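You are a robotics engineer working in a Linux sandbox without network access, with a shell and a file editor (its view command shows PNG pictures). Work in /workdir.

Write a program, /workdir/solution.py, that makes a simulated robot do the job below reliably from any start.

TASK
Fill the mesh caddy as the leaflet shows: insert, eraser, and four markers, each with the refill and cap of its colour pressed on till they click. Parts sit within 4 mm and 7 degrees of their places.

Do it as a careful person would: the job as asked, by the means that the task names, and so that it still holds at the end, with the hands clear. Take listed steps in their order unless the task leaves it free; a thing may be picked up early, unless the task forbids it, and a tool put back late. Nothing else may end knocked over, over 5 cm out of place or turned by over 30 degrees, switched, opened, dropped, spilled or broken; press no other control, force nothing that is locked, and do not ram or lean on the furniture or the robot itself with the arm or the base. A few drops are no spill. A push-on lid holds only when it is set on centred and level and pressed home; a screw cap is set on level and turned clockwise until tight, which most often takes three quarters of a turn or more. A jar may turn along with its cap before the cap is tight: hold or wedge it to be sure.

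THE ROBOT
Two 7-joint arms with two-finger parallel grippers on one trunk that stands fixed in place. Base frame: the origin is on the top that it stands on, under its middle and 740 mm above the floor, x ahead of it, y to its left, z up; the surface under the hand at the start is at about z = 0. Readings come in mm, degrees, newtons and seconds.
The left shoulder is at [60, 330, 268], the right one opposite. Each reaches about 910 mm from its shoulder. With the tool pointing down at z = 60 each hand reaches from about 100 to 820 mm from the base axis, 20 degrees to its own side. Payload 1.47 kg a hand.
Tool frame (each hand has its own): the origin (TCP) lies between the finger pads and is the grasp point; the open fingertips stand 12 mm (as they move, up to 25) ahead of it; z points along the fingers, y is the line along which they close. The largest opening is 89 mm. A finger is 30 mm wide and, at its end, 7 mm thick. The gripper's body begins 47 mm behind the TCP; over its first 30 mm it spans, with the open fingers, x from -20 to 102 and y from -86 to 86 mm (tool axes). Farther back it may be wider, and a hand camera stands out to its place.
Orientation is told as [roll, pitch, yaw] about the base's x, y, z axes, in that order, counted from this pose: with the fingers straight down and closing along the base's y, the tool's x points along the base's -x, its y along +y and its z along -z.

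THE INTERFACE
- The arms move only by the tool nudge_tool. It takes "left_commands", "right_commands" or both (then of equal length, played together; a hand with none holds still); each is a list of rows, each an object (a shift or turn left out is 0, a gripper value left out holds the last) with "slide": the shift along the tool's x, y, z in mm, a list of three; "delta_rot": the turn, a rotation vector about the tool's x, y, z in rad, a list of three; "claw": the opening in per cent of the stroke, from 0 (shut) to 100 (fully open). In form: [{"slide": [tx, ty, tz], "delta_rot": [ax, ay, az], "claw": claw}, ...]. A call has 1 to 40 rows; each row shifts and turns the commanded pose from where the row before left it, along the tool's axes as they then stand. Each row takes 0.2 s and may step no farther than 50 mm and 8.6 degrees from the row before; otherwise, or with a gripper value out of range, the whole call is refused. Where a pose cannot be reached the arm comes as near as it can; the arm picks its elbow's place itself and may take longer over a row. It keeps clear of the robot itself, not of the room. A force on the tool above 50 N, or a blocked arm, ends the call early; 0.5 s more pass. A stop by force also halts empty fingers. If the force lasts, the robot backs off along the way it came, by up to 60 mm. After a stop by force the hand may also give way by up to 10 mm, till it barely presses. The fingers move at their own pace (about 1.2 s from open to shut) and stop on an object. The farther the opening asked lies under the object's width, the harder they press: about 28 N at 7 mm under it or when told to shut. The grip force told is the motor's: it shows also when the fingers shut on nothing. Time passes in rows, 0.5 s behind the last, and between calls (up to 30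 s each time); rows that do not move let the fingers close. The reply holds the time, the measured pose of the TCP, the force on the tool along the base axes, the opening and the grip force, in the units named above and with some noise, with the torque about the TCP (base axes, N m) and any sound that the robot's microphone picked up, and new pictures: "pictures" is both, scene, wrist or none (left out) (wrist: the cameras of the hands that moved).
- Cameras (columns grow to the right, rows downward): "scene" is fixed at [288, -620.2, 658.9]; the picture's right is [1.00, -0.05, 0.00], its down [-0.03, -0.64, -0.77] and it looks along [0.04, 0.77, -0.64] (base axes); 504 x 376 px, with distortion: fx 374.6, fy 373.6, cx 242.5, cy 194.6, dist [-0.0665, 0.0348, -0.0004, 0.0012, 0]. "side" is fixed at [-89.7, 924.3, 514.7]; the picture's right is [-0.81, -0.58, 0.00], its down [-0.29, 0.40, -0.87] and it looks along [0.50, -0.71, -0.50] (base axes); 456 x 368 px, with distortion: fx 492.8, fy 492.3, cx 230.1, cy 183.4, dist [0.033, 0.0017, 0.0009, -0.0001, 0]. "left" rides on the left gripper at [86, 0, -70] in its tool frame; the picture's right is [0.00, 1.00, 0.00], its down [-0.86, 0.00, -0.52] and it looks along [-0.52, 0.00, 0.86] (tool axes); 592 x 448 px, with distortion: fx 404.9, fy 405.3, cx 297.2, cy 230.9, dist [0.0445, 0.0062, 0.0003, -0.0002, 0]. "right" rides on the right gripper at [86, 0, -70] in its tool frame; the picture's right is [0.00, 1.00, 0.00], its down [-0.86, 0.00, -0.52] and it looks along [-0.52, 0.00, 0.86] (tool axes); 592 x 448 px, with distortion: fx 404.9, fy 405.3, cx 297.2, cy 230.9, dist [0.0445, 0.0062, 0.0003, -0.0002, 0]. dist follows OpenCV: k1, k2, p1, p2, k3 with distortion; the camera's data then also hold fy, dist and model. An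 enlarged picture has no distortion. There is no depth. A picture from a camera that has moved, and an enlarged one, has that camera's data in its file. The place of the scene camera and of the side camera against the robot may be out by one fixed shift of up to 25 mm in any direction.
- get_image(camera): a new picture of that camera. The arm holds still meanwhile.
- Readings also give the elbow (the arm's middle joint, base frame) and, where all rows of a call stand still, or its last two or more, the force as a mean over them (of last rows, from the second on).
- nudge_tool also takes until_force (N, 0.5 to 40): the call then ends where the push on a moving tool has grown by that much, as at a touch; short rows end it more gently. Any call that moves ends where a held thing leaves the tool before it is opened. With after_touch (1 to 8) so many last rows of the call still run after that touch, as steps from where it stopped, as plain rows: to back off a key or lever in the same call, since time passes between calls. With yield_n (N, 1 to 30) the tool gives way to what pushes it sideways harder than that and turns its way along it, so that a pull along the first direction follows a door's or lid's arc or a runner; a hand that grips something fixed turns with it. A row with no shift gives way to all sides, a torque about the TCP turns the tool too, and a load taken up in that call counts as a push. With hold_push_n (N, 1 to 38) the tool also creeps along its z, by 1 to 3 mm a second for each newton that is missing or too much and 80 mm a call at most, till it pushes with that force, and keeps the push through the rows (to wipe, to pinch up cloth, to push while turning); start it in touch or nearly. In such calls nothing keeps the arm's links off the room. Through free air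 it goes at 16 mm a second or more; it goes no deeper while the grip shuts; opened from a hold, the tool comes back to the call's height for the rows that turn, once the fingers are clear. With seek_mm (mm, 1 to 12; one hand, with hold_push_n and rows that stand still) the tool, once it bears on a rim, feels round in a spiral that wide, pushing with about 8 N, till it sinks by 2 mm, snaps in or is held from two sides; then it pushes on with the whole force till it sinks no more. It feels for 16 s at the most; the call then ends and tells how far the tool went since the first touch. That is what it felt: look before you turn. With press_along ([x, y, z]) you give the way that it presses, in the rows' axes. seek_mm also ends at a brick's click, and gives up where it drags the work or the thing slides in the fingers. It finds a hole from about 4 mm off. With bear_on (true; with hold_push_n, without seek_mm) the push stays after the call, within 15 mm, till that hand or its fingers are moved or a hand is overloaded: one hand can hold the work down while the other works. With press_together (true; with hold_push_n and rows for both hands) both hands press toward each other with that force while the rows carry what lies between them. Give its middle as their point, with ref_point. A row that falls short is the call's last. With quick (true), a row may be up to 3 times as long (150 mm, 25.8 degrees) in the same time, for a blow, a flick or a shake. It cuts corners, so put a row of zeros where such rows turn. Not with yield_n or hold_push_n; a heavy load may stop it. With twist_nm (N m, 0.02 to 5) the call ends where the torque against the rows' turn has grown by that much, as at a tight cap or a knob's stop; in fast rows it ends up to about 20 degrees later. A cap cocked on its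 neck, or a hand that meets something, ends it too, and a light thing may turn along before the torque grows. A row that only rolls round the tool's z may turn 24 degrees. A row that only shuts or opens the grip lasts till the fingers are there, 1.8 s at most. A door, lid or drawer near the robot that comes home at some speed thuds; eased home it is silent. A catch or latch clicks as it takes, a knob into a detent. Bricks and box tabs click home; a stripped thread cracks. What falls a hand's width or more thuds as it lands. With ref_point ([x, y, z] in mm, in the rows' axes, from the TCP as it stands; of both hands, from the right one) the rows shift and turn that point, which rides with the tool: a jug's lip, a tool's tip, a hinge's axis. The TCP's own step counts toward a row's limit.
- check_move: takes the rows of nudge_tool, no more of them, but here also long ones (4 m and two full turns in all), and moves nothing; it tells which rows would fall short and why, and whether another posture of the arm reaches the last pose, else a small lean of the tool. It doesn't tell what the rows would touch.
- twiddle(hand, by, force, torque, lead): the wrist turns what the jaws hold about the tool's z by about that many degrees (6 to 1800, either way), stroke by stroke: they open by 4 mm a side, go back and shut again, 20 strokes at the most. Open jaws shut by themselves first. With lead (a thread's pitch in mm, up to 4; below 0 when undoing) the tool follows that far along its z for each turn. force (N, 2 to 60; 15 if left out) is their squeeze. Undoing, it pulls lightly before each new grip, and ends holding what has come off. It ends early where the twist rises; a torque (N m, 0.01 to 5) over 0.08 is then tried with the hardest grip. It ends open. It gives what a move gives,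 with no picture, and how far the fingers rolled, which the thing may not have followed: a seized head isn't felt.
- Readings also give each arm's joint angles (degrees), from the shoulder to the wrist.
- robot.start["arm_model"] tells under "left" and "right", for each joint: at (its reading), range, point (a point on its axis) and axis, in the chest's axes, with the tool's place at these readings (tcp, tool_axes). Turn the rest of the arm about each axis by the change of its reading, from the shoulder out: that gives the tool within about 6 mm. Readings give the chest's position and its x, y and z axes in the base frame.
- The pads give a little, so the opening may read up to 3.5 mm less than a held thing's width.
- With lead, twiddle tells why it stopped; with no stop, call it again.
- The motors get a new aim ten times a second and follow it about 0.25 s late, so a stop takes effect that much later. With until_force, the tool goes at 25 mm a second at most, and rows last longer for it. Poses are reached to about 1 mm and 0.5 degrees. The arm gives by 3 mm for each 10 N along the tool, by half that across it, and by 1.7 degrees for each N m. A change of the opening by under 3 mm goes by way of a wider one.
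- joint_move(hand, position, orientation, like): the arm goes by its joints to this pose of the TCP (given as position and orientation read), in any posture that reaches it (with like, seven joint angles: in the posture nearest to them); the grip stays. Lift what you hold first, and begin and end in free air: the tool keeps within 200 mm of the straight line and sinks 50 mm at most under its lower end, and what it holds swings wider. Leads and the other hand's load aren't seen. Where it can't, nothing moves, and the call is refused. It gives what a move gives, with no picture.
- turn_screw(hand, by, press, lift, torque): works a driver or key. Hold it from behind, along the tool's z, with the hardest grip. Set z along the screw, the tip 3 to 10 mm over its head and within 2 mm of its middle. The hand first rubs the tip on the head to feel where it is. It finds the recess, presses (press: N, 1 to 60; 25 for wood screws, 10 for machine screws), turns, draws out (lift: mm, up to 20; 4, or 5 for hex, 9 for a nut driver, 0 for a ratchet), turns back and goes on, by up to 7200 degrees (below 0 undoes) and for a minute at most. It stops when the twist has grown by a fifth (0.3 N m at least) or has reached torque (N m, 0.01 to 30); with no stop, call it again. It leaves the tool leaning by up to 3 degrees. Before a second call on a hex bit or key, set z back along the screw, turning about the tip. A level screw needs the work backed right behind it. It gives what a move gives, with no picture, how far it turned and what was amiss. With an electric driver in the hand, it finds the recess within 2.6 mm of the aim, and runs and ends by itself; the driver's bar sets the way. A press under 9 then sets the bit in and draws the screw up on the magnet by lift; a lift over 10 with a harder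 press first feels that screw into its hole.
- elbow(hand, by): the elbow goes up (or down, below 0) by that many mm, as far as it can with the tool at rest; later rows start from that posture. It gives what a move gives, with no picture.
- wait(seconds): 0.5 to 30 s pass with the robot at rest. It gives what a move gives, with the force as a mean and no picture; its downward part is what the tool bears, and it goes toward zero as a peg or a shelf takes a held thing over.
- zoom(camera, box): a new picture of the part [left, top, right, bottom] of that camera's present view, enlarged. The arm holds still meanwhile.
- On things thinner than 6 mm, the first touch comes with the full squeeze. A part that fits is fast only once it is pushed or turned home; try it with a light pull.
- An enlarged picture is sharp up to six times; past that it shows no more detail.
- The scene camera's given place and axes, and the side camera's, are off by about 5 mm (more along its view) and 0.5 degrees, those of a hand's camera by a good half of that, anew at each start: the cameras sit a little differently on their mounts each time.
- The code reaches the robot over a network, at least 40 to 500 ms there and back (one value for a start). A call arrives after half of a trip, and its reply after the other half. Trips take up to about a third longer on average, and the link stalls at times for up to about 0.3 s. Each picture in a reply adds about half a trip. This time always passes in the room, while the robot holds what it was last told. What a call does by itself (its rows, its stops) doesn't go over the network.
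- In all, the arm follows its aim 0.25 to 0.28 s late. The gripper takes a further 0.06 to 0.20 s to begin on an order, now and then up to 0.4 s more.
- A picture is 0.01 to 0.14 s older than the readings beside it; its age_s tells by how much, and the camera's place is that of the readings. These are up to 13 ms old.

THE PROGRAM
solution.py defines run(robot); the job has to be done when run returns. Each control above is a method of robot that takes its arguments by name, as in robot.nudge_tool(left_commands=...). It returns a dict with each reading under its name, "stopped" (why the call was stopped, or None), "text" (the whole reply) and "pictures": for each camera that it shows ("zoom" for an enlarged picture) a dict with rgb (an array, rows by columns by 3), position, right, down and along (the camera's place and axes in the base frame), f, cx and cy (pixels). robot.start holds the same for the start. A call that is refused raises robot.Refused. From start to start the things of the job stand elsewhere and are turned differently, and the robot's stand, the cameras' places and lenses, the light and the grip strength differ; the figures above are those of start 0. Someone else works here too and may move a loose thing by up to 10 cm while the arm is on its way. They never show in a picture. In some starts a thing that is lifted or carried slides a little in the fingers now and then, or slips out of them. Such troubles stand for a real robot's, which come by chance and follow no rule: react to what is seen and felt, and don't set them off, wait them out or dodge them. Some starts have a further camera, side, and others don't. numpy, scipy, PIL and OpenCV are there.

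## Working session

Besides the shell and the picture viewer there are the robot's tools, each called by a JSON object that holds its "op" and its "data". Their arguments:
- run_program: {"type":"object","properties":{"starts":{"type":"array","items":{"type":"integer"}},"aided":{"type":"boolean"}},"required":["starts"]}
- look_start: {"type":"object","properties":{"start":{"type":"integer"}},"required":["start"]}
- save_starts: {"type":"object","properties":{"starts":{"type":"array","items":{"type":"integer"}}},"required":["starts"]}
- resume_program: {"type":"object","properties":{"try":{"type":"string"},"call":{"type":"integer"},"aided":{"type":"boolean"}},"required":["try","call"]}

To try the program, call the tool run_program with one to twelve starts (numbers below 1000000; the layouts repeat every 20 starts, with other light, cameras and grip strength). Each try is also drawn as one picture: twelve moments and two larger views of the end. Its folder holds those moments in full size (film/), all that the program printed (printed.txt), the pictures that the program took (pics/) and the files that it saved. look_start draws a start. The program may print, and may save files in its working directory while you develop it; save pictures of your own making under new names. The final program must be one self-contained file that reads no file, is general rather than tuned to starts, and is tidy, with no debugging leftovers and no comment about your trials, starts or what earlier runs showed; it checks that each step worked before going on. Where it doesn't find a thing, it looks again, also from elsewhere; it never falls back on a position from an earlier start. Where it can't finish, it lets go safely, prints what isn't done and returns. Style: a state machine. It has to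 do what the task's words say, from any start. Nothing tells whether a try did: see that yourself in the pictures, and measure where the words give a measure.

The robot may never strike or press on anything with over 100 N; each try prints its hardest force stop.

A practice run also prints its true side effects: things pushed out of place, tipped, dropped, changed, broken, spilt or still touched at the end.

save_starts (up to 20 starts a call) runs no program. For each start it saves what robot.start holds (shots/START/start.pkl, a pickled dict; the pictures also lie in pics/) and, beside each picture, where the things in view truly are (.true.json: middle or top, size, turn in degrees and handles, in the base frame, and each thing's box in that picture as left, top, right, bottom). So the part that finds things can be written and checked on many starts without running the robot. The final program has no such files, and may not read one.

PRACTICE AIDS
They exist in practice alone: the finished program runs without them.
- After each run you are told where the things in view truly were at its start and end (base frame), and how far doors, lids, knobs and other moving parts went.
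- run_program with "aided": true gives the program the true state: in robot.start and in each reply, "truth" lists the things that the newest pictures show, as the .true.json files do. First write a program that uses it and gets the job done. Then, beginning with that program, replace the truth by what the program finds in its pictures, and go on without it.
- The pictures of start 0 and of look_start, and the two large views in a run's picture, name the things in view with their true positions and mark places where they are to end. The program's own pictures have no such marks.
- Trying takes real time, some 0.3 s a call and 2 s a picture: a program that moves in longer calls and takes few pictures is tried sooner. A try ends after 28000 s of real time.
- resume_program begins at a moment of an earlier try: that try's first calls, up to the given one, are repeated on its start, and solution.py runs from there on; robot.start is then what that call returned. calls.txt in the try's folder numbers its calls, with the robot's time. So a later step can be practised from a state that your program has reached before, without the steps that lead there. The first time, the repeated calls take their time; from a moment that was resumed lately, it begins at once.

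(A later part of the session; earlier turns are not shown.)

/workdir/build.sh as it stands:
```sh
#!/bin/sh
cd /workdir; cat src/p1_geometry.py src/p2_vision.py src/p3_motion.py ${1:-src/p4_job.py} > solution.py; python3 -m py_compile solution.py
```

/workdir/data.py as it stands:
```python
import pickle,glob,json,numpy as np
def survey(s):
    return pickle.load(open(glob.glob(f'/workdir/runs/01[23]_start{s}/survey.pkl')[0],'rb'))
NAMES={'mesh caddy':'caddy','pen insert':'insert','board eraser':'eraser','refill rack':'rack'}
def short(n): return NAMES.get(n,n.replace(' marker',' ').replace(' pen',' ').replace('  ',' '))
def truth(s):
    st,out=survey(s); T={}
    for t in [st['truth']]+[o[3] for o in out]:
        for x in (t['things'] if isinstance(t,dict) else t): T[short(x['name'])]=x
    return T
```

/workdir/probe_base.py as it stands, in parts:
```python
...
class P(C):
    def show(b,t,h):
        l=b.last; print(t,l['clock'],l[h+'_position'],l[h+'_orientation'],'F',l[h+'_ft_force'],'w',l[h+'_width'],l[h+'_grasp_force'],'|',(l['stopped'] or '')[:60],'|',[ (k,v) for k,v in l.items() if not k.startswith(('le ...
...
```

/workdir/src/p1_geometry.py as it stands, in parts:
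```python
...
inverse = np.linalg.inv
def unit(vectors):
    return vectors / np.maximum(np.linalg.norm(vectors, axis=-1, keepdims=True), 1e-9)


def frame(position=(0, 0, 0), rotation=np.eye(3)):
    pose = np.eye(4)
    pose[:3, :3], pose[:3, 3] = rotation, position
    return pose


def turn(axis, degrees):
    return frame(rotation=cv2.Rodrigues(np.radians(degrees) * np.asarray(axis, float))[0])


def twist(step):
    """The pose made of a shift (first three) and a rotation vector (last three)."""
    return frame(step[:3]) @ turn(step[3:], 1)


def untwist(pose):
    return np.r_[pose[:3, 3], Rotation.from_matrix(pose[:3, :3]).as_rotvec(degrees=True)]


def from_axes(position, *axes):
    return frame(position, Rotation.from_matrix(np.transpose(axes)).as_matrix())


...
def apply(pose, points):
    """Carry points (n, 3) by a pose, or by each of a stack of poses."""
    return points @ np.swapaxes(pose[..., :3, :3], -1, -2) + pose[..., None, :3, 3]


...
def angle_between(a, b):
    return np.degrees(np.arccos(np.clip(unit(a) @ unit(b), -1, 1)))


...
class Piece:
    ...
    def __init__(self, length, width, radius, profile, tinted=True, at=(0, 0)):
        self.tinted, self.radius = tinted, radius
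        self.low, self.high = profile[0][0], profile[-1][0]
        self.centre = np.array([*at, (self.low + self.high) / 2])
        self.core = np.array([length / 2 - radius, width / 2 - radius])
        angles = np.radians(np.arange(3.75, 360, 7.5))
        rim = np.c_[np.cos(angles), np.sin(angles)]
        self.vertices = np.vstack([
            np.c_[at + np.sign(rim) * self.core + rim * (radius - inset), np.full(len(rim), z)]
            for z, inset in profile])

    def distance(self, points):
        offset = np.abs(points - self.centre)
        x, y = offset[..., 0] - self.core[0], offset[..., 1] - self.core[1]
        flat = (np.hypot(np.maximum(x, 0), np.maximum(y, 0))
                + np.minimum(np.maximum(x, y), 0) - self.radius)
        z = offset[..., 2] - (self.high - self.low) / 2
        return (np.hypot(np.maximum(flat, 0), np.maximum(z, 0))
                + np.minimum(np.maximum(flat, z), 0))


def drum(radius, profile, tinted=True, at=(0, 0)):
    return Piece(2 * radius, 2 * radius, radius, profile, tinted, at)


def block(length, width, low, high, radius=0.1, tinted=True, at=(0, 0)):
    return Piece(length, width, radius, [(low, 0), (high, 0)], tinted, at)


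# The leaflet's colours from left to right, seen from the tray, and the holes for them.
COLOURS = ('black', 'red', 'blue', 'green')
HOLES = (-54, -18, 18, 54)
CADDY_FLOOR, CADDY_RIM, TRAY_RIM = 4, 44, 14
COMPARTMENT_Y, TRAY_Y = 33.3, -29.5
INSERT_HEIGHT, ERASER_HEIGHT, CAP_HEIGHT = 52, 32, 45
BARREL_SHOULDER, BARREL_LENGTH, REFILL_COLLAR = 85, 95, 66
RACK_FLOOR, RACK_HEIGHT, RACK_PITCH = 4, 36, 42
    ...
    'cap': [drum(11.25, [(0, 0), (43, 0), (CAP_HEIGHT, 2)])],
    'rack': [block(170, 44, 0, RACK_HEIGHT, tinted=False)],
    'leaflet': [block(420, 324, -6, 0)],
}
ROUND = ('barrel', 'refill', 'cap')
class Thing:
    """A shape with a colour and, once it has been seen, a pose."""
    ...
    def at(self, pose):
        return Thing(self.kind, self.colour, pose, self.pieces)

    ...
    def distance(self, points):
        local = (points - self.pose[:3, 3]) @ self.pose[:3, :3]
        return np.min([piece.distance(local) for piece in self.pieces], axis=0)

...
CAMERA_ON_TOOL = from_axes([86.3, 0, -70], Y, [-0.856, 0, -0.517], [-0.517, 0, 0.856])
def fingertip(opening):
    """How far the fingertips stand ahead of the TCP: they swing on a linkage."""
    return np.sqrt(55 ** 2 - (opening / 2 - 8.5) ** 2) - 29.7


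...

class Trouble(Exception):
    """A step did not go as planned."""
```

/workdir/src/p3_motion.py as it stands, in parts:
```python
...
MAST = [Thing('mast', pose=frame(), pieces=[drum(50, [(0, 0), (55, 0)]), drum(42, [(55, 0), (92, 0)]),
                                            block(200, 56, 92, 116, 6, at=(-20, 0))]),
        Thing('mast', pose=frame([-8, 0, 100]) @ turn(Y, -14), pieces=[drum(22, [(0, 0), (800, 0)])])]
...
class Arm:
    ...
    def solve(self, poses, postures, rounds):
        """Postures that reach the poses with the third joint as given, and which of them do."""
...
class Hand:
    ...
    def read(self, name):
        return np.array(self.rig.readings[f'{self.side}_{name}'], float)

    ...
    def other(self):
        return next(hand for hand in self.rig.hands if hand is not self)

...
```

View /workdir/v/sv_m.png

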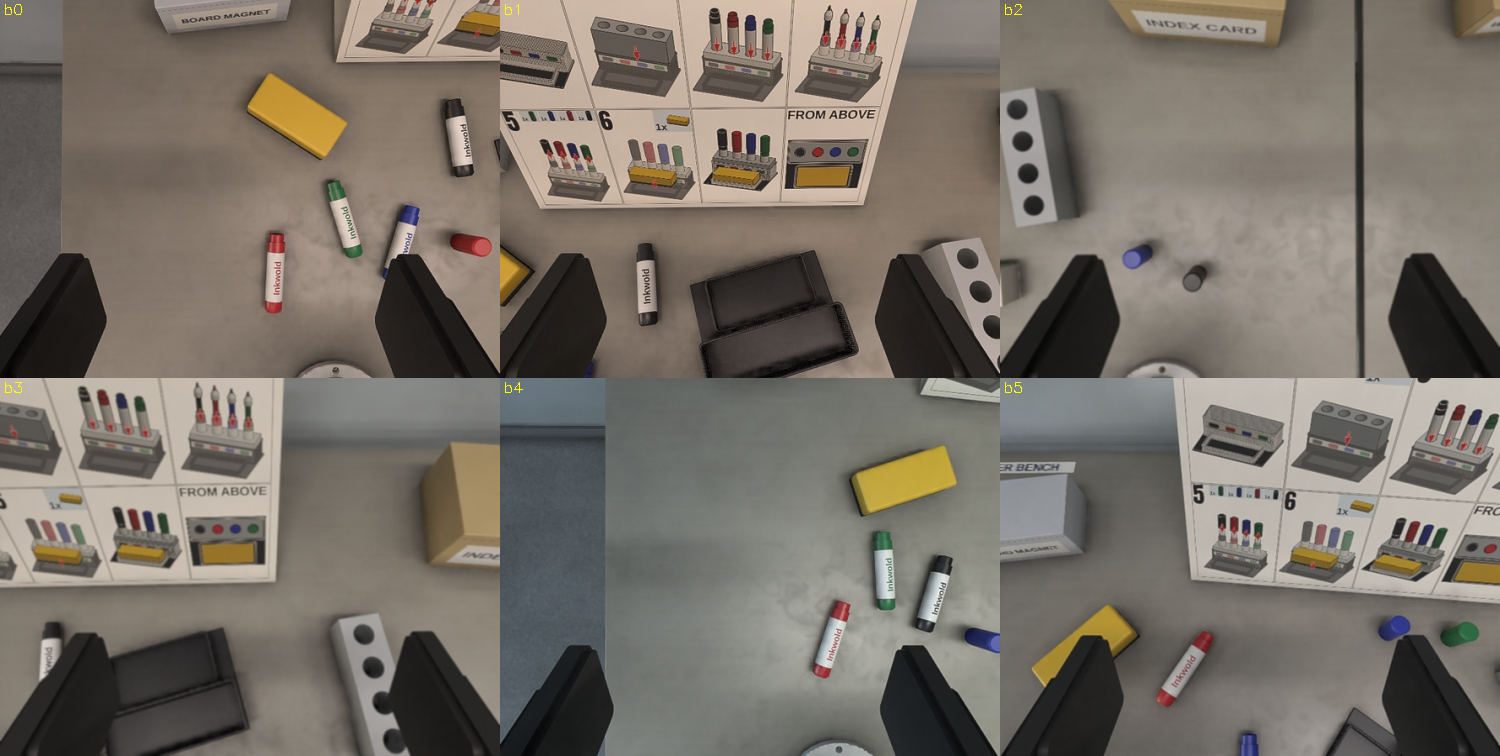

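```bash
cd /workdir && python3 - <<'E'
s=open('src/p1_geometry.py').read()
old=s[s.index("def drum(radius"):s.index("def drum(radius")]
s=s.replace('''                + np.minimum(np.maximum(flat, z), 0))


def drum(''','''                + np.minimum(np.maximum(flat, z), 0))

    def entry(self, origin, rays):
        """How far each ray runs before it meets the piece; infinite where it misses."""
        origin, rays = origin - self.centre, rays + 1e-9
        half = np.r_[self.core + self.radius, (self.high - self.low) / 2]
        near = ((-np.sign(rays) * half - origin) / rays).max(-1)
        far = ((np.sign(rays) * half - origin) / rays).min(-1)
        if not self.core.any():
            pace = np.sum(rays[:, :2] ** 2, -1)
            middle = -rays[:, :2] @ origin[:2] / pace
            square = middle ** 2 - (origin[:2] @ origin[:2] - self.radius ** 2) / pace
            chord = np.sign(square) * np.sqrt(np.abs(square))
            near, far = np.maximum(near, middle - chord), np.minimum(far, middle + chord)
        return np.where((near <= far) & (far > 0), near, np.inf)


def drum(''')
s=s.replace('''class Trouble(Exception)''','''def fingers(tool, opening):
    """The two fingers with a rim around them, as they hide things from a camera."""
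    tip, inner = fingertip(opening), opening / 2
    pieces = [piece for side in (-1, 1) for piece in (
        block(35, 11, tip - 60, tip + 2.5, at=(0, side * (inner + 4.5))),
        block(22, 12, tip - 60, tip - 6, at=(0, side * (inner + 12))))]
    return Thing('fingers', 'black', tool, pieces)


class Trouble(Exception)''')
open('src/p1_geometry.py','w').write(s)
E
cat > src/p2_vision.py <<'E'


# -------------------------------------------------------------------- vision

TINTED = 0.35
# How far a fit may move a thing along and about the axes: on the desk, and not at all.
ON_DESK = np.array([30, 30, 0.01, 0.01, 0.01, 30])
FIXED = np.full(6, 0.01)
MOUNT_SPREAD = np.array([4, 4, 4, 0.4, 0.4, 0.4])

Outline = namedtuple('Outline', 'points normals signs share')
Match = namedtuple('Match', 'support share')


def tint(rgb, colour):
    """How strongly pixels show a colour: about 0 for the desk, over TINTED for a part."""
    red, green, blue = np.moveaxis(rgb, -1, 0)
    high, low = np.maximum(np.maximum(red, green), blue), np.minimum(np.minimum(red, green), blue)
    if colour == 'black':
        return -0.8 * np.log(high + 0.03) - 1.5 * np.maximum((high - low) / (high + 0.2) - 0.1, 0)
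    if colour == 'white':
        return 1.6 * np.log(low + 0.03)
    lead = {'red': 1.4 * (red - np.maximum(green, blue)),
            'green': 2 * np.minimum(green - red, 2 * (green - blue)),
            'blue': 1.4 * (blue - np.maximum(red, green)),
            'yellow': np.minimum(red, green) - blue}
    return np.maximum(lead[colour], 0) / (high + 0.1)


def sample(image, pixels):
    pixels = pixels.astype(np.float32)
    return cv2.remap(image, pixels[..., 0], pixels[..., 1], cv2.INTER_LINEAR,
                     borderMode=cv2.BORDER_REPLICATE)


class View:
    """A picture of a hand's camera, without distortion and with the desk's grey as 1."""

    def __init__(self, picture, hand):
        self.hand = hand
        self.reported = from_axes(*(picture[key] for key in ('position', 'right', 'down', 'along')))
        self.tool = self.reported @ inverse(CAMERA_ON_TOOL)
        self.fingers = fingers(self.tool, hand.opening)
        self.focal, self.centre = picture['f'], np.array([picture['cx'], picture['cy']])
        rgb = picture['rgb'].astype(np.float32)
        self.size = np.array(rgb.shape[1::-1])
        some = rgb[::4, ::4].reshape(-1, 3)
        greys = some[(np.ptp(some, axis=1) < 0.3 * some.max(1)) & (some.max(1) > 70)]
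        grey = np.median(greys, 0) if len(greys) else np.full(3, 130, np.float32)
        self.rgb = cv2.GaussianBlur(rgb / grey, (0, 0), 0.7)
        self.tints = {}

    @property
    def pose(self):
        return self.reported @ self.hand.mount

    def project(self, points):
        pose = self.pose
        local = (points - pose[:3, 3]) @ pose[:3, :3]
        return self.centre + self.focal * local[..., :2] / np.maximum(local[..., 2:], 1)

    def rays(self, pixels):
        local = np.c_[(pixels - self.centre) / self.focal, np.ones(len(pixels))]
        return unit(local) @ self.pose[:3, :3].T

    def contains(self, pixels, border=0):
        return np.all((pixels >= border) & (pixels <= self.size - 1 - border), -1)

    def tint(self, colour):
        if colour not in self.tints:
            self.tints[colour] = tint(self.rgb, colour)
        return self.tints[colour]

    def cast(self, pixels, things):
        """The things' pieces, and how far the ray of each pixel runs to each of them."""
        origin, rays = self.pose[:3, 3], self.rays(pixels)
        pieces, depths = [], []
        for thing in things:
            offset = thing.centre - origin
            if offset @ offset - np.max(rays @ offset) ** 2 < thing.size @ thing.size / 4:
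                turned = thing.pose[:3, :3]
                for piece in thing.pieces:
                    pieces.append((thing, piece))
                    depths.append(piece.entry((origin - thing.pose[:3, 3]) @ turned, rays @ turned))
        return pieces, np.reshape(depths, (len(pieces), len(pixels)))

    def rim(self, thing, piece, spacing):
        """Points on the contour of a piece, in its own frame, and its normals in the picture."""
        pixels = self.project(apply(thing.pose, piece.vertices))
        hull = cv2.convexHull(pixels.astype(np.float32), returnPoints=False)[:, 0]
        hull = np.r_[hull, hull[0]]
        sides = np.diff(pixels[hull], axis=0)
        arc = np.r_[0, np.cumsum(np.linalg.norm(sides, axis=1))]
        marks = np.linspace(0, arc[-1], int(np.clip(arc[-1] / spacing, 8, 200)), endpoint=False)
        points = np.transpose([np.interp(marks, arc, column) for column in piece.vertices[hull].T])
        tangents = unit(sides[np.minimum(np.searchsorted(arc, marks, 'right'), len(sides)) - 1])
        return points, tangents[:, ::-1] * [1, -1]

    def outline(self, thing, others):
        """Where the thing's colour ends in this view, as far as that can be seen."""
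        rims = [self.rim(thing, piece, 3) for piece in thing.pieces]
        points, normals = (np.vstack(part) for part in zip(*rims))
        owners = np.repeat(np.arange(len(rims)), [len(rim[0]) for rim in rims])
        tinted = np.array([piece.tinted for piece in thing.pieces])[owners]
        world = apply(thing.pose, points)
        pixels, ranges = self.project(world), np.linalg.norm(world - self.pose[:3, 3], axis=1)
        pieces, depths = self.cast(np.vstack([pixels - 1.5 * normals, pixels + 3 * normals]),
                                   [thing, self.fingers, *others])
        own = np.array([owner is thing for owner, _ in pieces] + [False])
        alike = np.array([piece.tinted and owner.colour == thing.colour
                          for owner, piece in pieces] + [False])
        inside, outside = np.split(np.vstack([depths, np.full(2 * len(points), 1e6)]), 2, axis=1)
        if not own.any():
            return Outline(points[:0], normals[:0], owners[:0], 0)
        each = np.arange(len(points))
        surface = np.minimum(inside[owners, each], ranges + 3)
        inside[owners, each] = outside[owners, each] = np.inf
        beside = np.where(own[:, None], outside, np.inf).argmin(0)
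        beside_alike = alike[beside] & np.isfinite(outside[beside, each])
        edge = (inside[own].min(0) >= surface - 0.001) & (tinted != beside_alike)
        seen = (edge & self.contains(pixels, 4) & (inside[~own].min(0) >= surface - 1)
                & (outside[~own].min(0) >= ranges - 3) & (tinted != alike[outside.argmin(0)]))
        return Outline(points[seen], normals[seen], np.where(tinted, 1, -1)[seen],
                       seen.sum() / max(edge.sum(), 1))

    def edges(self, thing, outline, reach):
        """Look along the outline's normals for the edge: its pixels, and where there is one."""
        steps = np.arange(-reach - 3, reach + 4)
        pixels = self.project(apply(thing.pose, outline.points))
        outward = outline.normals * outline.signs[:, None]
        profiles = sample(self.rgb, pixels[:, None] + steps[:, None] * outward[:, None])
        tints = tint(profiles, thing.colour)
        slopes = np.linalg.norm(profiles[:, 2:] - profiles[:, :-2], axis=-1)[:, 1:-1]
        falls = (tints[:, :-6] - tints[:, 6:] > 0.15) | (tints[:, 1:-5] - tints[:, 5:-1] > 0.15)
        before, here, after = slopes[:, :-2], slopes[:, 1:-1], slopes[:, 2:]
        peaks = falls & (tints[:, 1:-5] > 0.15) & (here >= before) & (here > after)
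        strength = peaks * np.sqrt(here) / (1 + (steps[3:-3] / reach) ** 2)
        best = np.arange(len(pixels)), strength.argmax(1)
        bend = np.minimum(before[best] - 2 * here[best] + after[best], -1e-6)
        offsets = steps[3:-3][best[1]] + np.clip((before - after)[best] / (2 * bend), -1, 1)
        return pixels + offsets[:, None] * outward, peaks[best]

    def match(self, thing, others, slack=1.0):
        """The part of the visible outline that lies on edges, and the part that is visible."""
        outline = self.outline(thing, others)
        if len(outline.points) < 10:
            return Match(0, 0)
        world = apply(thing.pose, outline.points)
        allowed = 0.7 + slack * self.focal / np.linalg.norm(thing.centre - self.pose[:3, 3])
        pixels, found = self.edges(thing, outline, int(allowed) + 1)
        misses = np.linalg.norm(pixels - self.project(world), axis=1)
        return Match(np.mean(found * np.exp(-(misses / allowed) ** 4)), outline.share)

    def gradients(self, thing, outline, reach):
        """The edges' distances from the outline, its points, and how these move it."""
        pixels, found = self.edges(thing, outline, reach)
        world, normals = apply(thing.pose, outline.points[found]), outline.normals[found]
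        return world, normals, pixels[found]


def levers(points, pulls, pose):
    """How shifts along and turns about the axes of a pose move points along `pulls`."""
    return np.c_[pulls @ pose[:3, :3], np.radians(np.cross(points - pose[:3, 3], pulls)) @ pose[:3, :3]]


def fit(things, views, others, reaches, spread=ON_DESK, axes=np.eye(4), hand=None):
    """Move the things until their outlines lie on the edges that the views show.

    `spread` tells how far they may move along and about `axes`. With `hand`,
    the mount of its camera is fitted too.
    """
    spreads = np.r_[np.tile(spread, len(things)), MOUNT_SPREAD if hand else FIXED]
    moved = np.zeros(len(spreads))
    for reach in reaches:
        pivots = [frame(thing.centre, axes[:3, :3]) for thing in things]
        rows, misses, weights = [np.zeros((0, len(spreads)))], [[]], [[]]
        for view in views:
            for number, thing in enumerate(things):
                outline = view.outline(thing, [t for t in (*things, *others) if t is not thing])
                if len(outline.points) < 10:
                    continue
                pixels, found = view.edges(thing, outline, reach)
                world, normals = apply(thing.pose, outline.points[found]), outline.normals[found]
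                here = view.project(world)
                pulls = np.transpose([np.sum((view.project(world + 0.01 * axis) - here) * normals, 1)
                                      for axis in np.eye(3)]) / 0.01
                row = np.zeros((len(world), len(spreads)))
                row[:, 6 * number:6 * number + 6] = levers(world, pulls, pivots[number])
                if view.hand is hand:
                    row[:, -6:] = -levers(world, pulls, view.pose)
                rows.append(row)
                misses.append(np.sum((pixels[found] - here) * normals, 1))
                weights.append(np.full(len(world), min(60 / len(found), 2)))
        rows, misses, weights = np.vstack(rows), np.concatenate(misses), np.concatenate(weights)
        step = np.zeros(len(spreads))
        for scale in np.geomspace(reach, max(0.15 * reach, 0.6), 5):
            weighted = rows.T * weights / (1 + ((misses - rows @ step) / scale) ** 2) ** 2
            step = np.linalg.solve(weighted @ rows + np.diag(spreads ** -2.),
                                   weighted @ misses - moved / spreads ** 2)
        moved += step
        for thing, pivot, part in zip(things, pivots, step.reshape(-1, 6)):
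            thing.pose = pivot @ twist(part) @ inverse(pivot) @ thing.pose
        if hand:
            hand.mount = hand.mount @ twist(step[-6:])


def resting_poses(thing):
    """The ways in which a loose thing can rest on the desk, all over the origin."""
    if thing.kind not in ROUND:
        return np.array([turn(Z, yaw) for yaw in range(0, 360 if thing.kind == 'caddy' else 180, 6)])
    slope = 1.7 if thing.kind == 'refill' else 0
    lying = frame([0, 0, thing.pieces[0].radius]) @ turn(Y, 90 - slope)
    upright = frame([0, 0, RACK_FLOOR if thing.kind == 'refill' else 0])
    return np.array([upright] + [turn(Z, yaw) @ lying for yaw in range(0, 360, 8)])


def likeness(view, thing, poses):
    """A quick score for many poses: the colour within the tinted pieces, and none around them."""
    inner, outer = [], []
    for piece in thing.pieces:
        if piece.tinted:
            spokes = piece.vertices[::5] - piece.centre
            inner.append(piece.centre + spokes - 0.3 * np.minimum(np.abs(spokes), 14) * np.sign(spokes))
            outer.append(piece.centre + spokes + 6 * unit(spokes * [1, 1, 0.5]))
    colour = np.clip(view.tint(thing.colour) / TINTED - 0.5, 0, 1)
    scores = [sample(colour, view.project(apply(poses, np.vstack(points)))).mean(1)
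              for points in (inner, outer)]
    return scores[0] - 0.6 * scores[1]


def guesses(view, thing, others):
    """Poses that put a tinted piece of the thing on a patch of its colour, the likeliest first."""
    mask = (view.tint(thing.colour) > TINTED).astype(np.uint8)
    grid = np.mgrid[:view.size[1]:4, :view.size[0]:4][::-1].reshape(2, -1).T + 1.5
    pieces, depths = view.cast(grid, [view.fingers] + [t for t in others if t.kind != 'rack'])
    taken = np.isfinite(depths).any(0).reshape(-1, len(range(0, view.size[0], 4)))
    mask[np.kron(taken, np.ones((4, 4), bool))[:view.size[1], :view.size[0]]] = 0
    _, _, boxes, middles = cv2.connectedComponentsWithStats(mask)
    rests, origin = resting_poses(thing), view.pose[:3, 3]
    anchors = np.array([piece.centre for piece in thing.pieces if piece.tinted])
    if thing.kind == 'caddy':
        anchors = np.mgrid[-20:21:10, -20:21:10, 12:13].reshape(3, -1).T
    anchors = apply(rests, anchors)
    sizes = [np.ptp(piece.vertices, axis=0) for piece in thing.pieces if piece.tinted]
    smallest, largest = 0.1 * np.min(np.prod(sizes, 1) / np.min(sizes, 1).clip(1e-3)), 0
    found = []
    for area, ray in zip(boxes[1:, cv2.CC_STAT_AREA], view.rays(middles[1:])):
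        extent = np.sqrt(area) * origin[2] / -ray[2] / view.focal if ray[2] < -0.2 else 0
        if not 0.3 * np.min(np.sort(sizes)[:, 1]) < extent < 1.5 * np.max(sizes):
            continue
        spots = origin + ray * (anchors[..., 2:] - origin[2]) / ray[2]
        poses = np.repeat(rests, anchors.shape[1], 0)
        poses[:, :3, 3] += (spots - anchors).reshape(-1, 3)
        scores = likeness(view, thing, poses)
        found.append((scores, poses))
    return found
E
```

```text
(no output)
```

```bash
cd /workdir && python3 - <<'E'
s=open('src/p2_vision.py').read()
a=s.index("    def gradients(self"); b=s.index("def levers(")
s=s[:a].rstrip()+"\n\n\n"+s[b:]
s=s[:s.index("def likeness(")]
s+='''def likeness(view, thing, poses):
    """A quick score for many poses: the colour within the tinted pieces, less that around them."""
    inner, outer = [], []
    for piece in thing.pieces:
        if piece.tinted:
            spokes = piece.probes - piece.centre
            inner.append(piece.probes - 0.3 * np.clip(spokes, -14, 14))
            outer.append(piece.probes + 6 * unit(spokes * [1, 1, 0.5]))
    colour = np.clip(view.tint(thing.colour), -TINTED, 1.5 * TINTED)
    pixels = [view.project(apply(poses, np.vstack(points))) for points in (inner, outer)]
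    contrast = sample(colour, pixels[0]) - 0.7 * sample(colour, pixels[1])
    return np.mean(contrast * view.contains(pixels[1]), 1)


def patch_poses(view, thing, others):
    """For each patch of the thing's colour, the poses that put a tinted piece on it."""
    mask = (view.tint(thing.colour) > TINTED).astype(np.uint8)
    rows, columns = np.nonzero(mask)
    hiding = [view.fingers] + [other for other in others if other.kind != 'rack']
    depths = view.cast(np.c_[columns, rows], hiding)[1]
    mask[rows, columns] = np.isinf(depths).all(0)
    _, _, boxes, middles = cv2.connectedComponentsWithStats(mask)
    rests, origin = resting_poses(thing), view.pose[:3, 3]
    tinted = [piece for piece in thing.pieces if piece.tinted]
    anchors = np.array([piece.centre for piece in tinted])
    if thing.kind == 'caddy':
        anchors = np.mgrid[-20:21:10, -20:21:10, 12:13].reshape(3, -1).T
    anchors = apply(rests, anchors)
    sizes = np.sort([np.ptp(piece.vertices, axis=0) for piece in tinted])
    for area, ray in zip(boxes[1:, cv2.CC_STAT_AREA], view.rays(middles[1:])):
        extent = np.sqrt(area) * origin[2] / max(-ray[2], 0.01) / view.focal
        if 0.4 * sizes[:, 1].min() < extent < 1.8 * sizes.max() and ray[2] < -0.25:
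            spots = origin + ray * (anchors[..., 2:] - origin[2]) / ray[2]
            poses = np.repeat(rests, anchors.shape[1], 0)
            poses[:, :3, 3] += (spots - anchors).reshape(-1, 3)
            yield poses


def distinct(thing, poses, scores, count):
    """The numbers of the best poses that differ from each other."""
    corners = np.array([[0, 0, 0], thing.size / 2 * (Z if thing.kind in ROUND else X)])
    marks = apply(poses, corners + thing.middle)
    left, chosen = np.argsort(-scores), []
    while len(left) and len(chosen) < count:
        chosen.append(left[0])
        left = left[np.linalg.norm(marks[left] - marks[left[0]], axis=-1).max(1) > 0.2 * thing.size.max()]
    return chosen


def find(thing, views, others, poses=None):
    """The thing's pose and how well the views bear it out, from 0 to 1."""
    leads = []
    for view in views:
        for guesses in patch_poses(view, thing, others) if poses is None else [poses]:
            scores = likeness(view, thing, guesses)
            leads += [(scores[i], view, guesses[i]) for i in distinct(thing, guesses, scores, 4)]
    best = (None, 0)
    for _, view, pose in sorted(leads, key=lambda lead: -lead[0])[:24]:
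        trial, around = thing.at(pose), list(others)
        if thing.kind == 'refill' and trial.axis[2] > 0.9:
            around.append(Thing('rack', pose=pose @ frame(-RACK_FLOOR * Z)))
        scale = view.focal / np.linalg.norm(trial.centre - view.pose[:3, 3])
        first = (5 + 0.04 * thing.size.max()) * scale
        fit([trial], [view], around, np.geomspace(first, 2.5, 4).round().astype(int))
        own = view.match(trial, around)
        if own.support * own.share ** 0.3 > best[1]:
            supports, shares = np.transpose([other.match(trial, around, 5) for other in views])
            quality = own.support * own.share ** 0.3 * (supports @ shares / shares.sum()) ** 0.5
            if quality > best[1] and not overlaps(trial, others):
                best = (trial.pose, quality)
    return best


def overlaps(thing, others):
    return any(other.distance(thing.centre) < 0 for other in others
               if (thing.kind, other.kind) != ('refill', 'rack'))
'''
open('src/p2_vision.py','w').write(s)
s=open('src/p1_geometry.py').read()
s=s.replace('''            for z, inset in profile])
''','''            for z, inset in profile])
        corners = self.vertices[::6]
        self.probes = np.vstack([corners, (corners + np.roll(corners, 1, 0)) / 2])
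''')
s=s.replace("'rack': [block(170, 44, 0, RACK_HEIGHT, tinted=False)],","'rack': [block(170, 44, 0, RACK_HEIGHT)],")
open('src/p1_geometry.py','w').write(s)
E
cat > dev.py <<'E'
import sys,time,pickle; sys.path.insert(0,'/workdir')
from data import *
import cv2
for _f in ('p1_geometry','p2_vision','p3_motion'): exec(compile(open(f'/workdir/src/{_f}.py').read(),f'/workdir/src/{_f}.py','exec'))
class FH:
    def __init__(s,side): s.side=side; s.mount=np.eye(4); s.opening=88.8
def load_views(s):
    st,out=survey(s); H={k:FH(k) for k in ('left','right')}
    return [View(o[2],H[o[0]]) for o in out],H,st
def true_thing(n,t):
    kind=n.split()[-1]; col={'caddy':'black','insert':'black','eraser':'yellow','rack':'white','leaflet':'white'}.get(kind,n.split()[0])
    th=Thing(kind,col); c=np.array(t['centre'])
    if kind=='leaflet':
        th.pose=frame([c[0],c[1],0])@turn(Z,t['yaw'])@frame([0,0,133])@turn(X,55)@frame([0,0,3]); return th
    R=turn(Z,t['yaw'])@turn(X,t['tilt'])
    th.pose=frame(c)@R@frame(-th.middle); return th
def draw(view,things,others=(),k=2):
    im=cv2.resize(np.clip(view.rgb[...,::-1]*140,0,255).astype(np.uint8),None,fx=k,fy=k,interpolation=cv2.INTER_CUBIC)
    al=[t for t in list(things)+list(others) if t.pose is not None]
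    for t in things:
        if t.pose is None: continue
        o=view.outline(t,[x for x in al if x is not t])
        if len(o.points)==0: continue
        px=view.project(apply(t.pose,o.points)); e,f=view.edges(t,o,3)
        for p,q,ff in zip(px,e,f):
            ok=ff and np.linalg.norm(p-q)<1.5
            cv2.circle(im,tuple(((p+.5)*k*16-8).astype(int)),12,(0,255,0) if ok else (0,0,255),-1,cv2.LINE_AA,4)
    for pc in view.fingers.pieces:
        h=cv2.convexHull((view.project(apply(view.fingers.pose,pc.vertices))*k).astype(np.int32)); cv2.polylines(im,[h],True,(255,255,0),1)
    return im
COLS=[Thing('column',pose=frame([60,y,0]),pieces=[drum(66,[(0,0),(15,0)]),drum(48,[(15,0),(268,0)])]) for y in (330,-330)]
E
cat > /tmp/t1.py <<'E'
exec(open('/workdir/dev.py').read())
V,H,st=load_views(0); T=truth(0)
th=[true_thing(n,t) for n,t in T.items() if 'box' not in n]
print([t for t in T.values() if t['name']=='leaflet'])
for side in H:
    vs=[v for v in V if v.hand is H[side]]
    t0=time.time(); fit([t for t in th if t.kind in('cap','insert','eraser','barrel')],vs,[t for t in th if t.kind not in('cap','insert','eraser','barrel')]+MAST+COLS,[8,5,3,3],spread=np.array([.4,.4,.01,.01,.01,.5]),hand=H[side]); print(untwist(H[side].mount).round(2),time.time()-t0)
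cv2.imwrite('/workdir/v/o.png',np.vstack([np.hstack([draw(V[i],th,MAST+COLS,k=1.6) for i in r]) for r in ((0,3),(7,8))]))
E
python3 /tmp/t1.py
```

```text
[{'name': 'leaflet', 'centre': [614.0, 150.0, 133.0], 'size': [420.0, 193.0, 265.0], 'yaw': -87.0, 'tilt': 0, 'foot_top_z': [0.0, 265.0]}]
[ 2.41  3.05  4.4  -0.13 -0.    0.26] 0.3594224452972412
[ 1.21  0.14  4.73 -0.24  0.29  0.43] 0.35875582695007324
```

View /workdir/v/o.png

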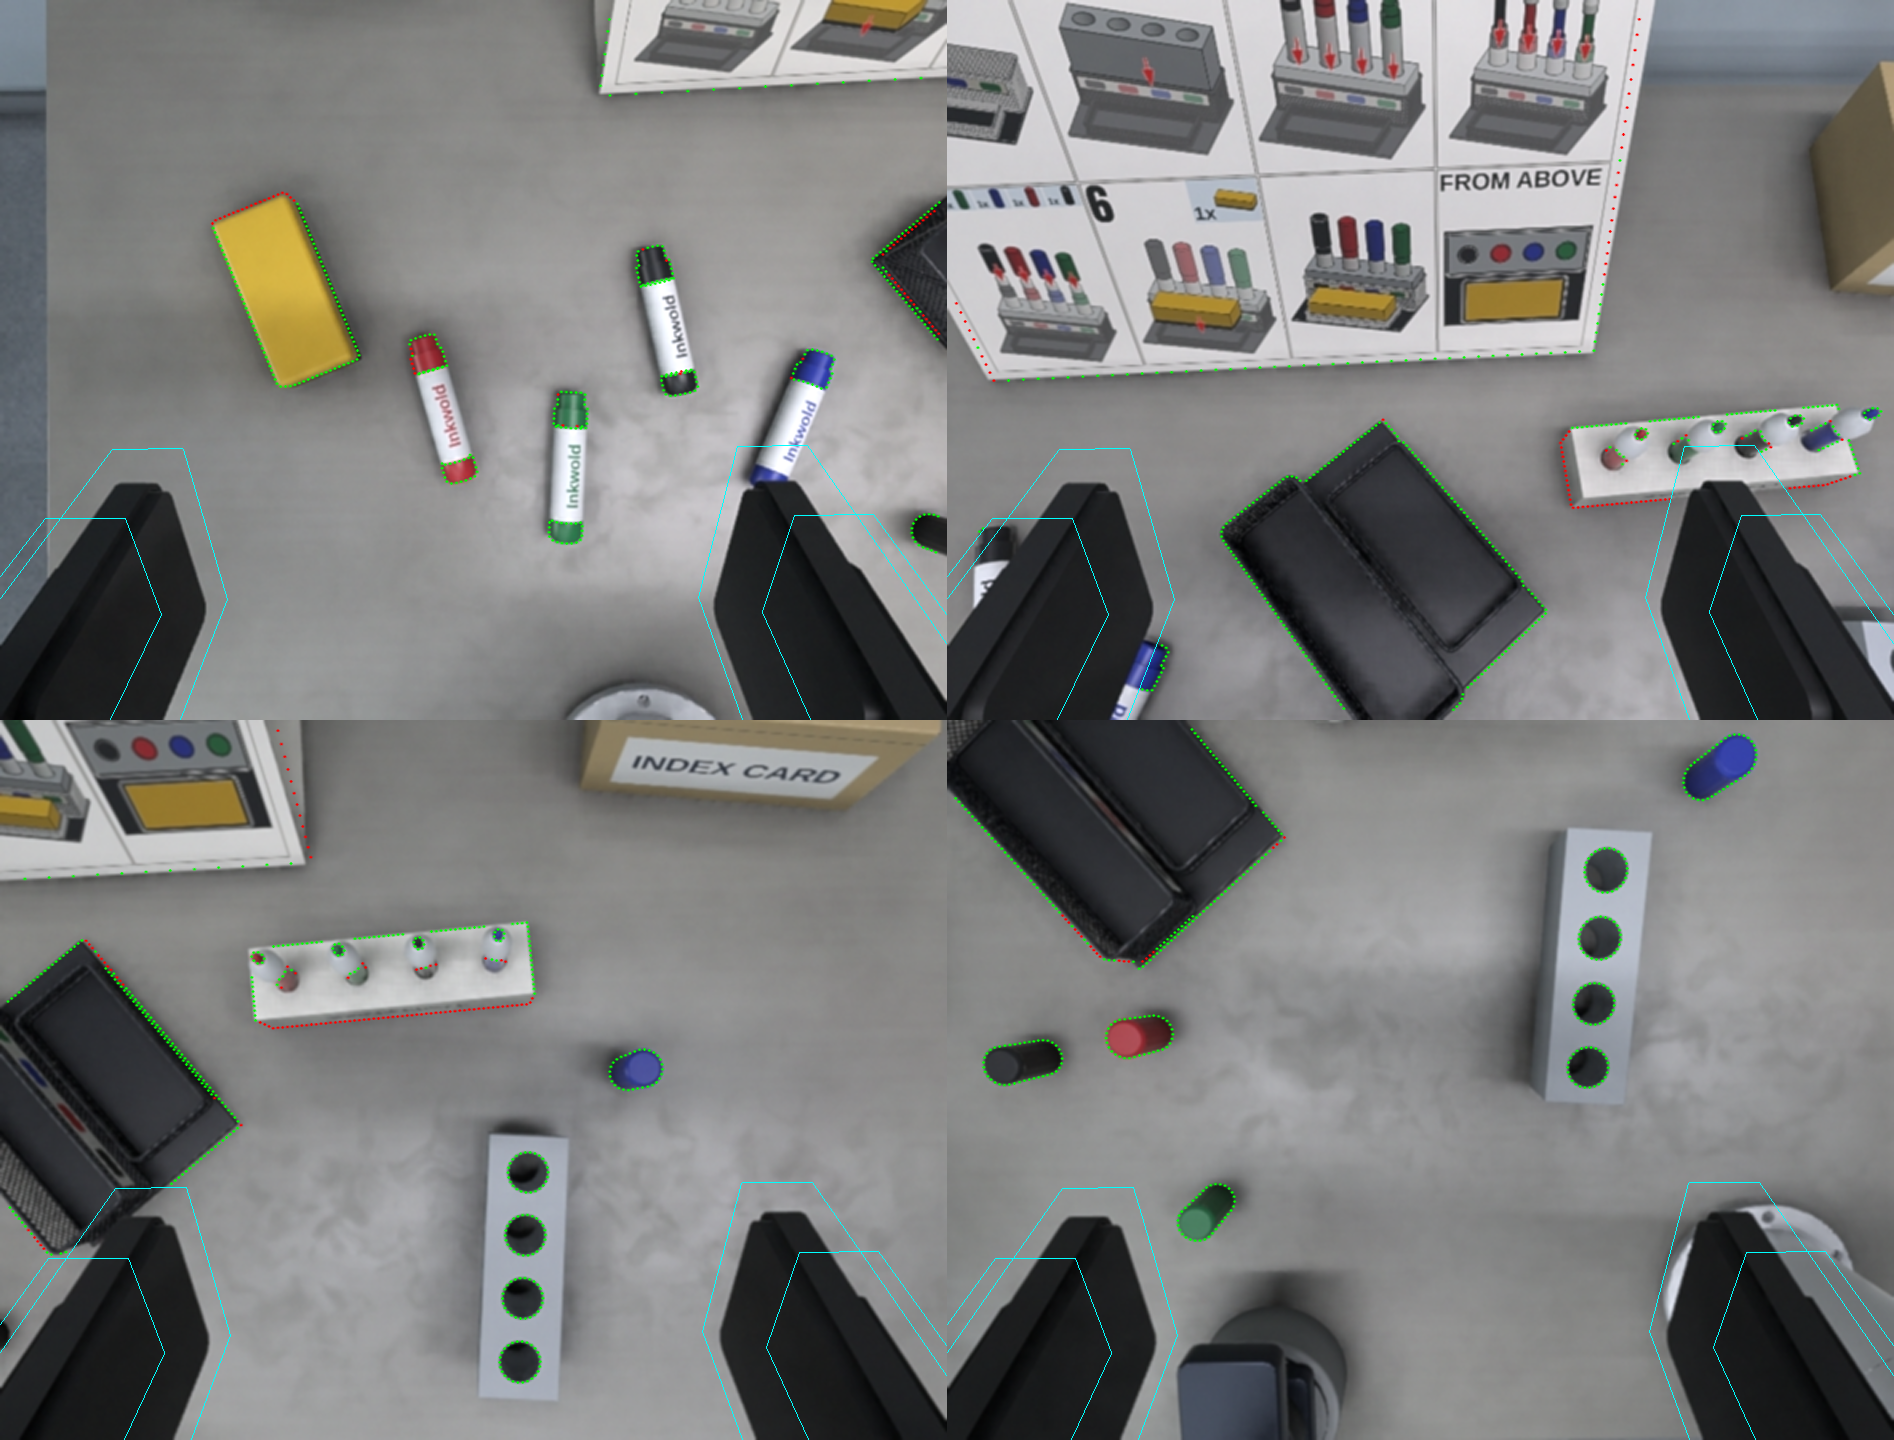

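```bash
cd /workdir && python3 - <<'E'
s=open('src/p1_geometry.py').read()
s=s.replace("'rack': [block(170, 44, 0, RACK_HEIGHT)],","'rack': [block(170, 44, 0, RACK_HEIGHT - 0.01, tinted=False),\n             block(170, 44, RACK_HEIGHT, RACK_HEIGHT)],")
s=s.replace("'leaflet': [block(420, 324, -6, 0)],","'leaflet': [block(420, 324, -100, -0.01, tinted=False, at=(0, 162)),\n                block(420, 324, 0, 0, at=(0, 162))],")
open('src/p1_geometry.py','w').write(s)
s=open('dev.py').read()
s=s.replace("th.pose=frame([c[0],c[1],0])@turn(Z,t['yaw'])@frame([0,0,133])@turn(X,55)@frame([0,0,3])","th.pose=frame([c[0],c[1],0])@turn(Z,t['yaw'])@frame([0,-96,2])@turn(X,LT)")
s+="LT=58\n"
open('dev.py','w').write(s)
E
cat > /tmp/t1.py <<'E'
exec(open('/workdir/dev.py').read())
for s in (0,1,9,12,13,16):
  V,H,st=load_views(s); T=truth(s)
  th=[true_thing(n,t) for n,t in T.items() if 'box' not in n]
  for side in H:
    vs=[v for v in V if v.hand is H[side]]
    fit([t for t in th if t.kind in('cap','insert','eraser','barrel')],vs,[t for t in th if t.kind not in('cap','insert','eraser','barrel')]+MAST+COLS,[8,5,3,3],spread=np.array([.4,.4,.01,.01,.01,.5]),hand=H[side]); print(untwist(H[side].mount).round(1),end=' ')
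  L=[t for t in th if t.kind=='leaflet'][0]
  fit([L],V,[t for t in th if t is not L],[14,10,6,3,3],spread=np.array([10,10,10,10,10,10]))
  t=T['leaflet']; B=inverse(frame([*t['centre'][:2],0])@turn(Z,t['yaw']))@L.pose
  print(untwist(B).round(1),[round(v.match(L,[],1).support,2) for v in V[:4]])
E
python3 /tmp/t1.py
```

```text
[ 2.4  3.1  4.4 -0.1 -0.   0.3] [ 1.2  0.1  4.7 -0.2  0.3  0.4] [ -1.7 -96.9   6.   59.7  -0.3  -0.3] [np.float64(1.0), np.float64(1.0), 0, np.float64(1.0)]
[-2.4  0.6 -0.8  0.2 -0.1 -0.1] [-0.1 -0.   0.1  0.2 -0.  -0.2] [  0.4 -96.4   5.4  60.1  -0.1   0.1] [np.float64(0.96), np.float64(1.0), 0, np.float64(1.0)]
[ 0.9  2.5 -3.3 -0.1 -0.3  0.1] [-1.4  0.5 -2.9  0.1  0.  -0.1] [ -1.  -95.9   5.9  60.   -0.1  -0.3] [0, np.float64(1.0), 0, np.float64(1.0)]
[ 2.8 -1.2  0.4 -0.2 -0.3 -0.2] [-0.1 -0.4  3.2 -0.1  0.1 -0.2] [  0.5 -96.5   6.3  59.4   0.1   0.3] [np.float64(1.0), np.float64(0.99), 0, np.float64(0.97)]
[ 0.9  0.4 -0.4  0.  -0.2  0.1] [-0.3 -2.7  0.7 -0.4 -0.3 -0.1] [  0.  -96.9   5.6  60.    0.1   0. ] [0, np.float64(1.0), 0, np.float64(1.0)]
[ 2.4  2.6  2.4 -0.2 -0.1 -0.1] [ 2.4 -1.2  1.6  0.3 -0.3 -0.1] [  0.5 -96.4   5.7  60.1   0.3   0.4] [0, np.float64(1.0), 0, np.float64(1.0)]
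```

```bash
cd /workdir && sed -i 's/block(420, 324, -100, -0.01, tinted=False, at=(0, 162))/block(420, 300, -100, -0.01, tinted=False, at=(0, 150))/; s/block(420, 324, 0, 0, at=(0, 162))/block(420, 300, 0, 0, at=(0, 150))/' src/p1_geometry.py && sed -i 's/frame(\[0,-96,2\])/frame([0,-96.5,6])/; s/^LT=58/LT=60/' dev.py && cat >> src/p2_vision.py <<'E'


def leaflet_poses():
    """Where a leaflet may lean at the back of the desk, facing the robot."""
    return np.array([frame([x, y, 6]) @ turn(Z, yaw) @ turn(X, 60) for x in range(420, 640, 8)
                     for y in range(-320, 321, 16) for yaw in range(-104, -75, 4)])


def rack_poses(refill):
    """Where the rack may be, given one refill that stands in it."""
    return np.array([frame(refill.centre * [1, 1, 0]) @ turn(Z, yaw) @ frame(slot * RACK_PITCH * X)
                     for slot in (0.5, 1.5) for yaw in range(0, 360, 3)])
E
cat > /tmp/t2.py <<'E'
exec(open('/workdir/dev.py').read())
import collections
Q=collections.defaultdict(list)
def err(th,tr):
    e=np.linalg.norm(th.centre-tr.centre)
    a=angle_between(th.axis,tr.axis) if th.kind in ROUND else angle_between(th.pose[:3,0],tr.pose[:3,0])
    if th.kind in('insert','eraser','rack'): a=min(a,180-a)
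    return e,a
for s in map(int,sys.argv[1:]):
  V,H,st=load_views(s); T=truth(s); V=[V[i] for i in (0,1,2,3,6,7,8,9)]
  tr={n:true_thing(n,t) for n,t in T.items() if 'box' not in n}
  known=MAST+COLS; t0=time.time(); msg=[]
  order=[('leaflet','white'),('caddy','black'),('insert','black'),('eraser','yellow')]+[(k,c) for k in('barrel','refill') for c in COLOURS]+[('rack','white')]+[('cap',c) for c in COLOURS]
  for k,c in order:
    th=Thing(k,c); t1=time.time()
    poses=leaflet_poses() if k=='leaflet' else np.vstack([rack_poses(r) for r in known if r.kind=='refill'][:2]) if k=='rack' else None
    th.pose,q=find(th,V,known,poses)
    e=err(th,tr[th.name]) if th.pose is not None and th.name in tr else (99,99)
    bad=e[0]>9 or e[1]>8
    Q[k].append((q,bad,time.time()-t1))
    if bad or q<0.7: msg.append(f'{th.name} q={q:.2f} e={e[0]:.0f},{e[1]:.0f}')
    if q>0.5: known.append(th)
  print(s,round(time.time()-t0,1),'; '.join(msg))
for k,v in Q.items():
    v=np.array(v,float); g=v[v[:,1]==0,0]; print(k,'good q',np.percentile(g,[0,10,50]).round(2) if len(g) else '','bad',v[v[:,1]==1,0].round(2),'t',v[:,2].mean().round(2))
E
python3 /tmp/t2.py 0 1 2 3 4 5 6 7 8 9 > /tmp/a.txt & python3 /tmp/t2.py 10 11 12 13 14 15 16 17 18 19 > /tmp/b.txt; wait; cat /tmp/a.txt /tmp/b.txt
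```

```text
Traceback (most recent call last):
  File "/tmp/t2.py", line 17, in <module>
    th.pose,q=find(th,V,known,poses)
              ~~~~^^^^^^^^^^^^^^^^^^
  File "/workdir/src/p2_vision.py", line 264, in find
    for guesses in patch_poses(view, thing, others) if poses is None else [poses]:
                   ^^^^^^^^^^^^^^^^^^^^^^^^^^^^^^^^^^^^^^^^^^^^^^^^^^^^^^^^^^^^^^
  File "/workdir/src/p2_vision.py", line 230, in patch_poses
    depths = view.cast(np.c_[columns, rows], hiding)[1]
             ~~~~~~~~~^^^^^^^^^^^^^^^^^^^^^^^^^^^^^^
  File "/workdir/src/p2_vision.py", line 80, in cast
    if offset @ offset - np.max(rays @ offset) ** 2 < thing.size @ thing.size / 4:
                         ~~~~~~^^^^^^^^^^^^^^^
ValueError: zero-size array to reduction operation maximum which has no identity
Traceback (most recent call last):
  File "/tmp/t2.py", line 17, in <module>
    th.pose,q=find(th,V,known,poses)
              ~~~~^^^^^^^^^^^^^^^^^^
  File "/workdir/src/p2_vision.py", line 264, in find
    for guesses in patch_poses(view, thing, others) if poses is None else [poses]:
                   ^^^^^^^^^^^^^^^^^^^^^^^^^^^^^^^^^^^^^^^^^^^^^^^^^^^^^^^^^^^^^^
  File "/workdir/src/p2_vision.py", line 230, in patch_poses
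    depths = view.cast(np.c_[columns, rows], hiding)[1]
             ~~~~~~~~~^^^^^^^^^^^^^^^^^^^^^^^^^^^^^^
  File "/workdir/src/p2_vision.py", line 80, in cast
    if offset @ offset - np.max(rays @ offset) ** 2 < thing.size @ thing.size / 4:
                         ~~~~~~^^^^^^^^^^^^^^^
ValueError: zero-size array to reduction operation maximum which has no identity
```

```bash
cd /workdir && sed -i 's/np.max(rays @ offset) \*\* 2/np.max(rays @ offset, initial=0) ** 2/' src/p2_vision.py && export OMP_NUM_THREADS=1 OPENBLAS_NUM_THREADS=1; python3 /tmp/t2.py 0 1 2 3 4 5 6 7 8 9 > /tmp/a.txt 2>&1 & OMP_NUM_THREADS=1 python3 /tmp/t2.py 10 11 12 13 14 15 16 17 18 19 > /tmp/b.txt 2>&1; wait; tail -n 22 /tmp/a.txt /tmp/b.txt
```

```text
==> /tmp/a.txt <==
0 12.1 leaflet q=0.65 e=4,0; black refill q=0.54 e=391,88; red refill q=0.65 e=4,0; blue refill q=0.69 e=3,0; green refill q=0.63 e=3,0
1 11.3 leaflet q=0.64 e=2,0; black refill q=0.36 e=393,88; blue refill q=0.69 e=2,0
2 11.1 black refill q=0.64 e=3,0; red refill q=0.67 e=2,0; green refill q=0.66 e=2,0
3 10.3 leaflet q=0.60 e=3,1; black refill q=0.68 e=341,88; blue refill q=0.65 e=2,0; green refill q=0.68 e=3,0
4 10.2 black refill q=0.39 e=409,88; green refill q=0.65 e=5,0
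5 11.1 leaflet q=0.58 e=1,0; black refill q=0.60 e=3,0; blue refill q=0.66 e=2,0; green refill q=0.61 e=2,0
6 12.5 leaflet q=0.46 e=2,0; black refill q=0.49 e=490,88; red refill q=0.27 e=451,88; blue refill q=0.67 e=1,0; green refill q=0.58 e=1,0
7 10.5 leaflet q=0.60 e=3,0; black refill q=0.37 e=370,88
8 10.7 leaflet q=0.68 e=2,0; caddy q=0.55 e=3,1; black barrel q=0.51 e=2,0; red barrel q=0.73 e=640,90; black refill q=0.55 e=3,0; red refill q=0.68 e=3,0; blue refill q=0.64 e=3,0; green refill q=0.60 e=3,0; red cap q=0.35 e=631,0
9 11.3 black refill q=0.66 e=1,0; red refill q=0.70 e=3,0; blue refill q=0.58 e=0,0; green refill q=0.62 e=3,0
leaflet good q [0.46 0.57 0.64] bad [] t 0.75
caddy good q [0.55 0.79 0.9 ] bad [] t 1.55
insert good q [0.94 0.95 0.99] bad [] t 1.04
eraser good q [0.86 0.87 0.92] bad [] t 0.2
barrel good q [0.51 0.73 0.9 ] bad [0.73] t 0.56
refill good q [0.55 0.6  0.67] bad [0.54 0.36 0.68 0.39 0.49 0.27 0.37] t 0.65
rack good q [0.84 0.91 0.95] bad [] t 0.53
cap good q [0.94 0.95 0.99] bad [0.35] t 0.54

==> /tmp/b.txt <==
10 12.0 leaflet q=0.57 e=3,0; caddy q=0.69 e=6,0; black refill q=0.36 e=308,88; blue refill q=0.59 e=1,0; green refill q=0.64 e=1,0
11 11.6 leaflet q=0.57 e=5,0; black refill q=0.64 e=4,0; blue refill q=0.65 e=4,0; green refill q=0.68 e=5,0
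12 11.0 leaflet q=0.61 e=1,0; black refill q=0.69 e=0,0; blue refill q=0.59 e=2,0; green refill q=0.56 e=1,0
13 11.0 leaflet q=0.46 e=167,0; black barrel q=0.76 e=648,90; black refill q=0.54 e=659,88; red refill q=0.28 e=580,88; blue refill q=0.60 e=2,0; green refill q=0.70 e=3,0; black cap q=0.43 e=161,90
14 11.7 leaflet q=0.56 e=2,0; eraser q=0.92 e=9,0; black refill q=0.67 e=1,0; red refill q=0.66 e=2,0; blue refill q=0.62 e=3,0; green refill q=0.49 e=4,0
15 11.9 red refill q=0.67 e=3,0; blue refill q=0.68 e=3,0; green refill q=0.57 e=3,0
16 11.1 leaflet q=0.61 e=4,0; blue refill q=0.61 e=3,0; green refill q=0.63 e=4,0; black cap q=0.38 e=353,90
17 11.9 leaflet q=0.51 e=5,0; black barrel q=0.64 e=3,0; blue barrel q=0.70 e=6,0; black refill q=0.22 e=56,88; red refill q=0.64 e=3,0
18 11.6 leaflet q=0.69 e=4,0; green refill q=0.55 e=3,0
19 10.7 black barrel q=0.63 e=5,0; black refill q=0.53 e=5,0; red refill q=0.62 e=4,0; blue refill q=0.59 e=6,0; green refill q=0.54 e=6,0
leaflet good q [0.51 0.55 0.61] bad [0.46] t 0.78
caddy good q [0.69 0.75 0.84] bad [] t 1.53
insert good q [0.8  0.94 0.98] bad [] t 1.03
eraser good q [0.77 0.82 0.9 ] bad [0.92] t 0.21
barrel good q [0.63 0.73 0.89] bad [0.76] t 0.58
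refill good q [0.49 0.56 0.65] bad [0.36 0.54 0.28 0.22] t 0.67
rack good q [0.82 0.85 0.93] bad [] t 0.54
cap good q [0.79 0.89 0.98] bad [0.43 0.38] t 0.59
```

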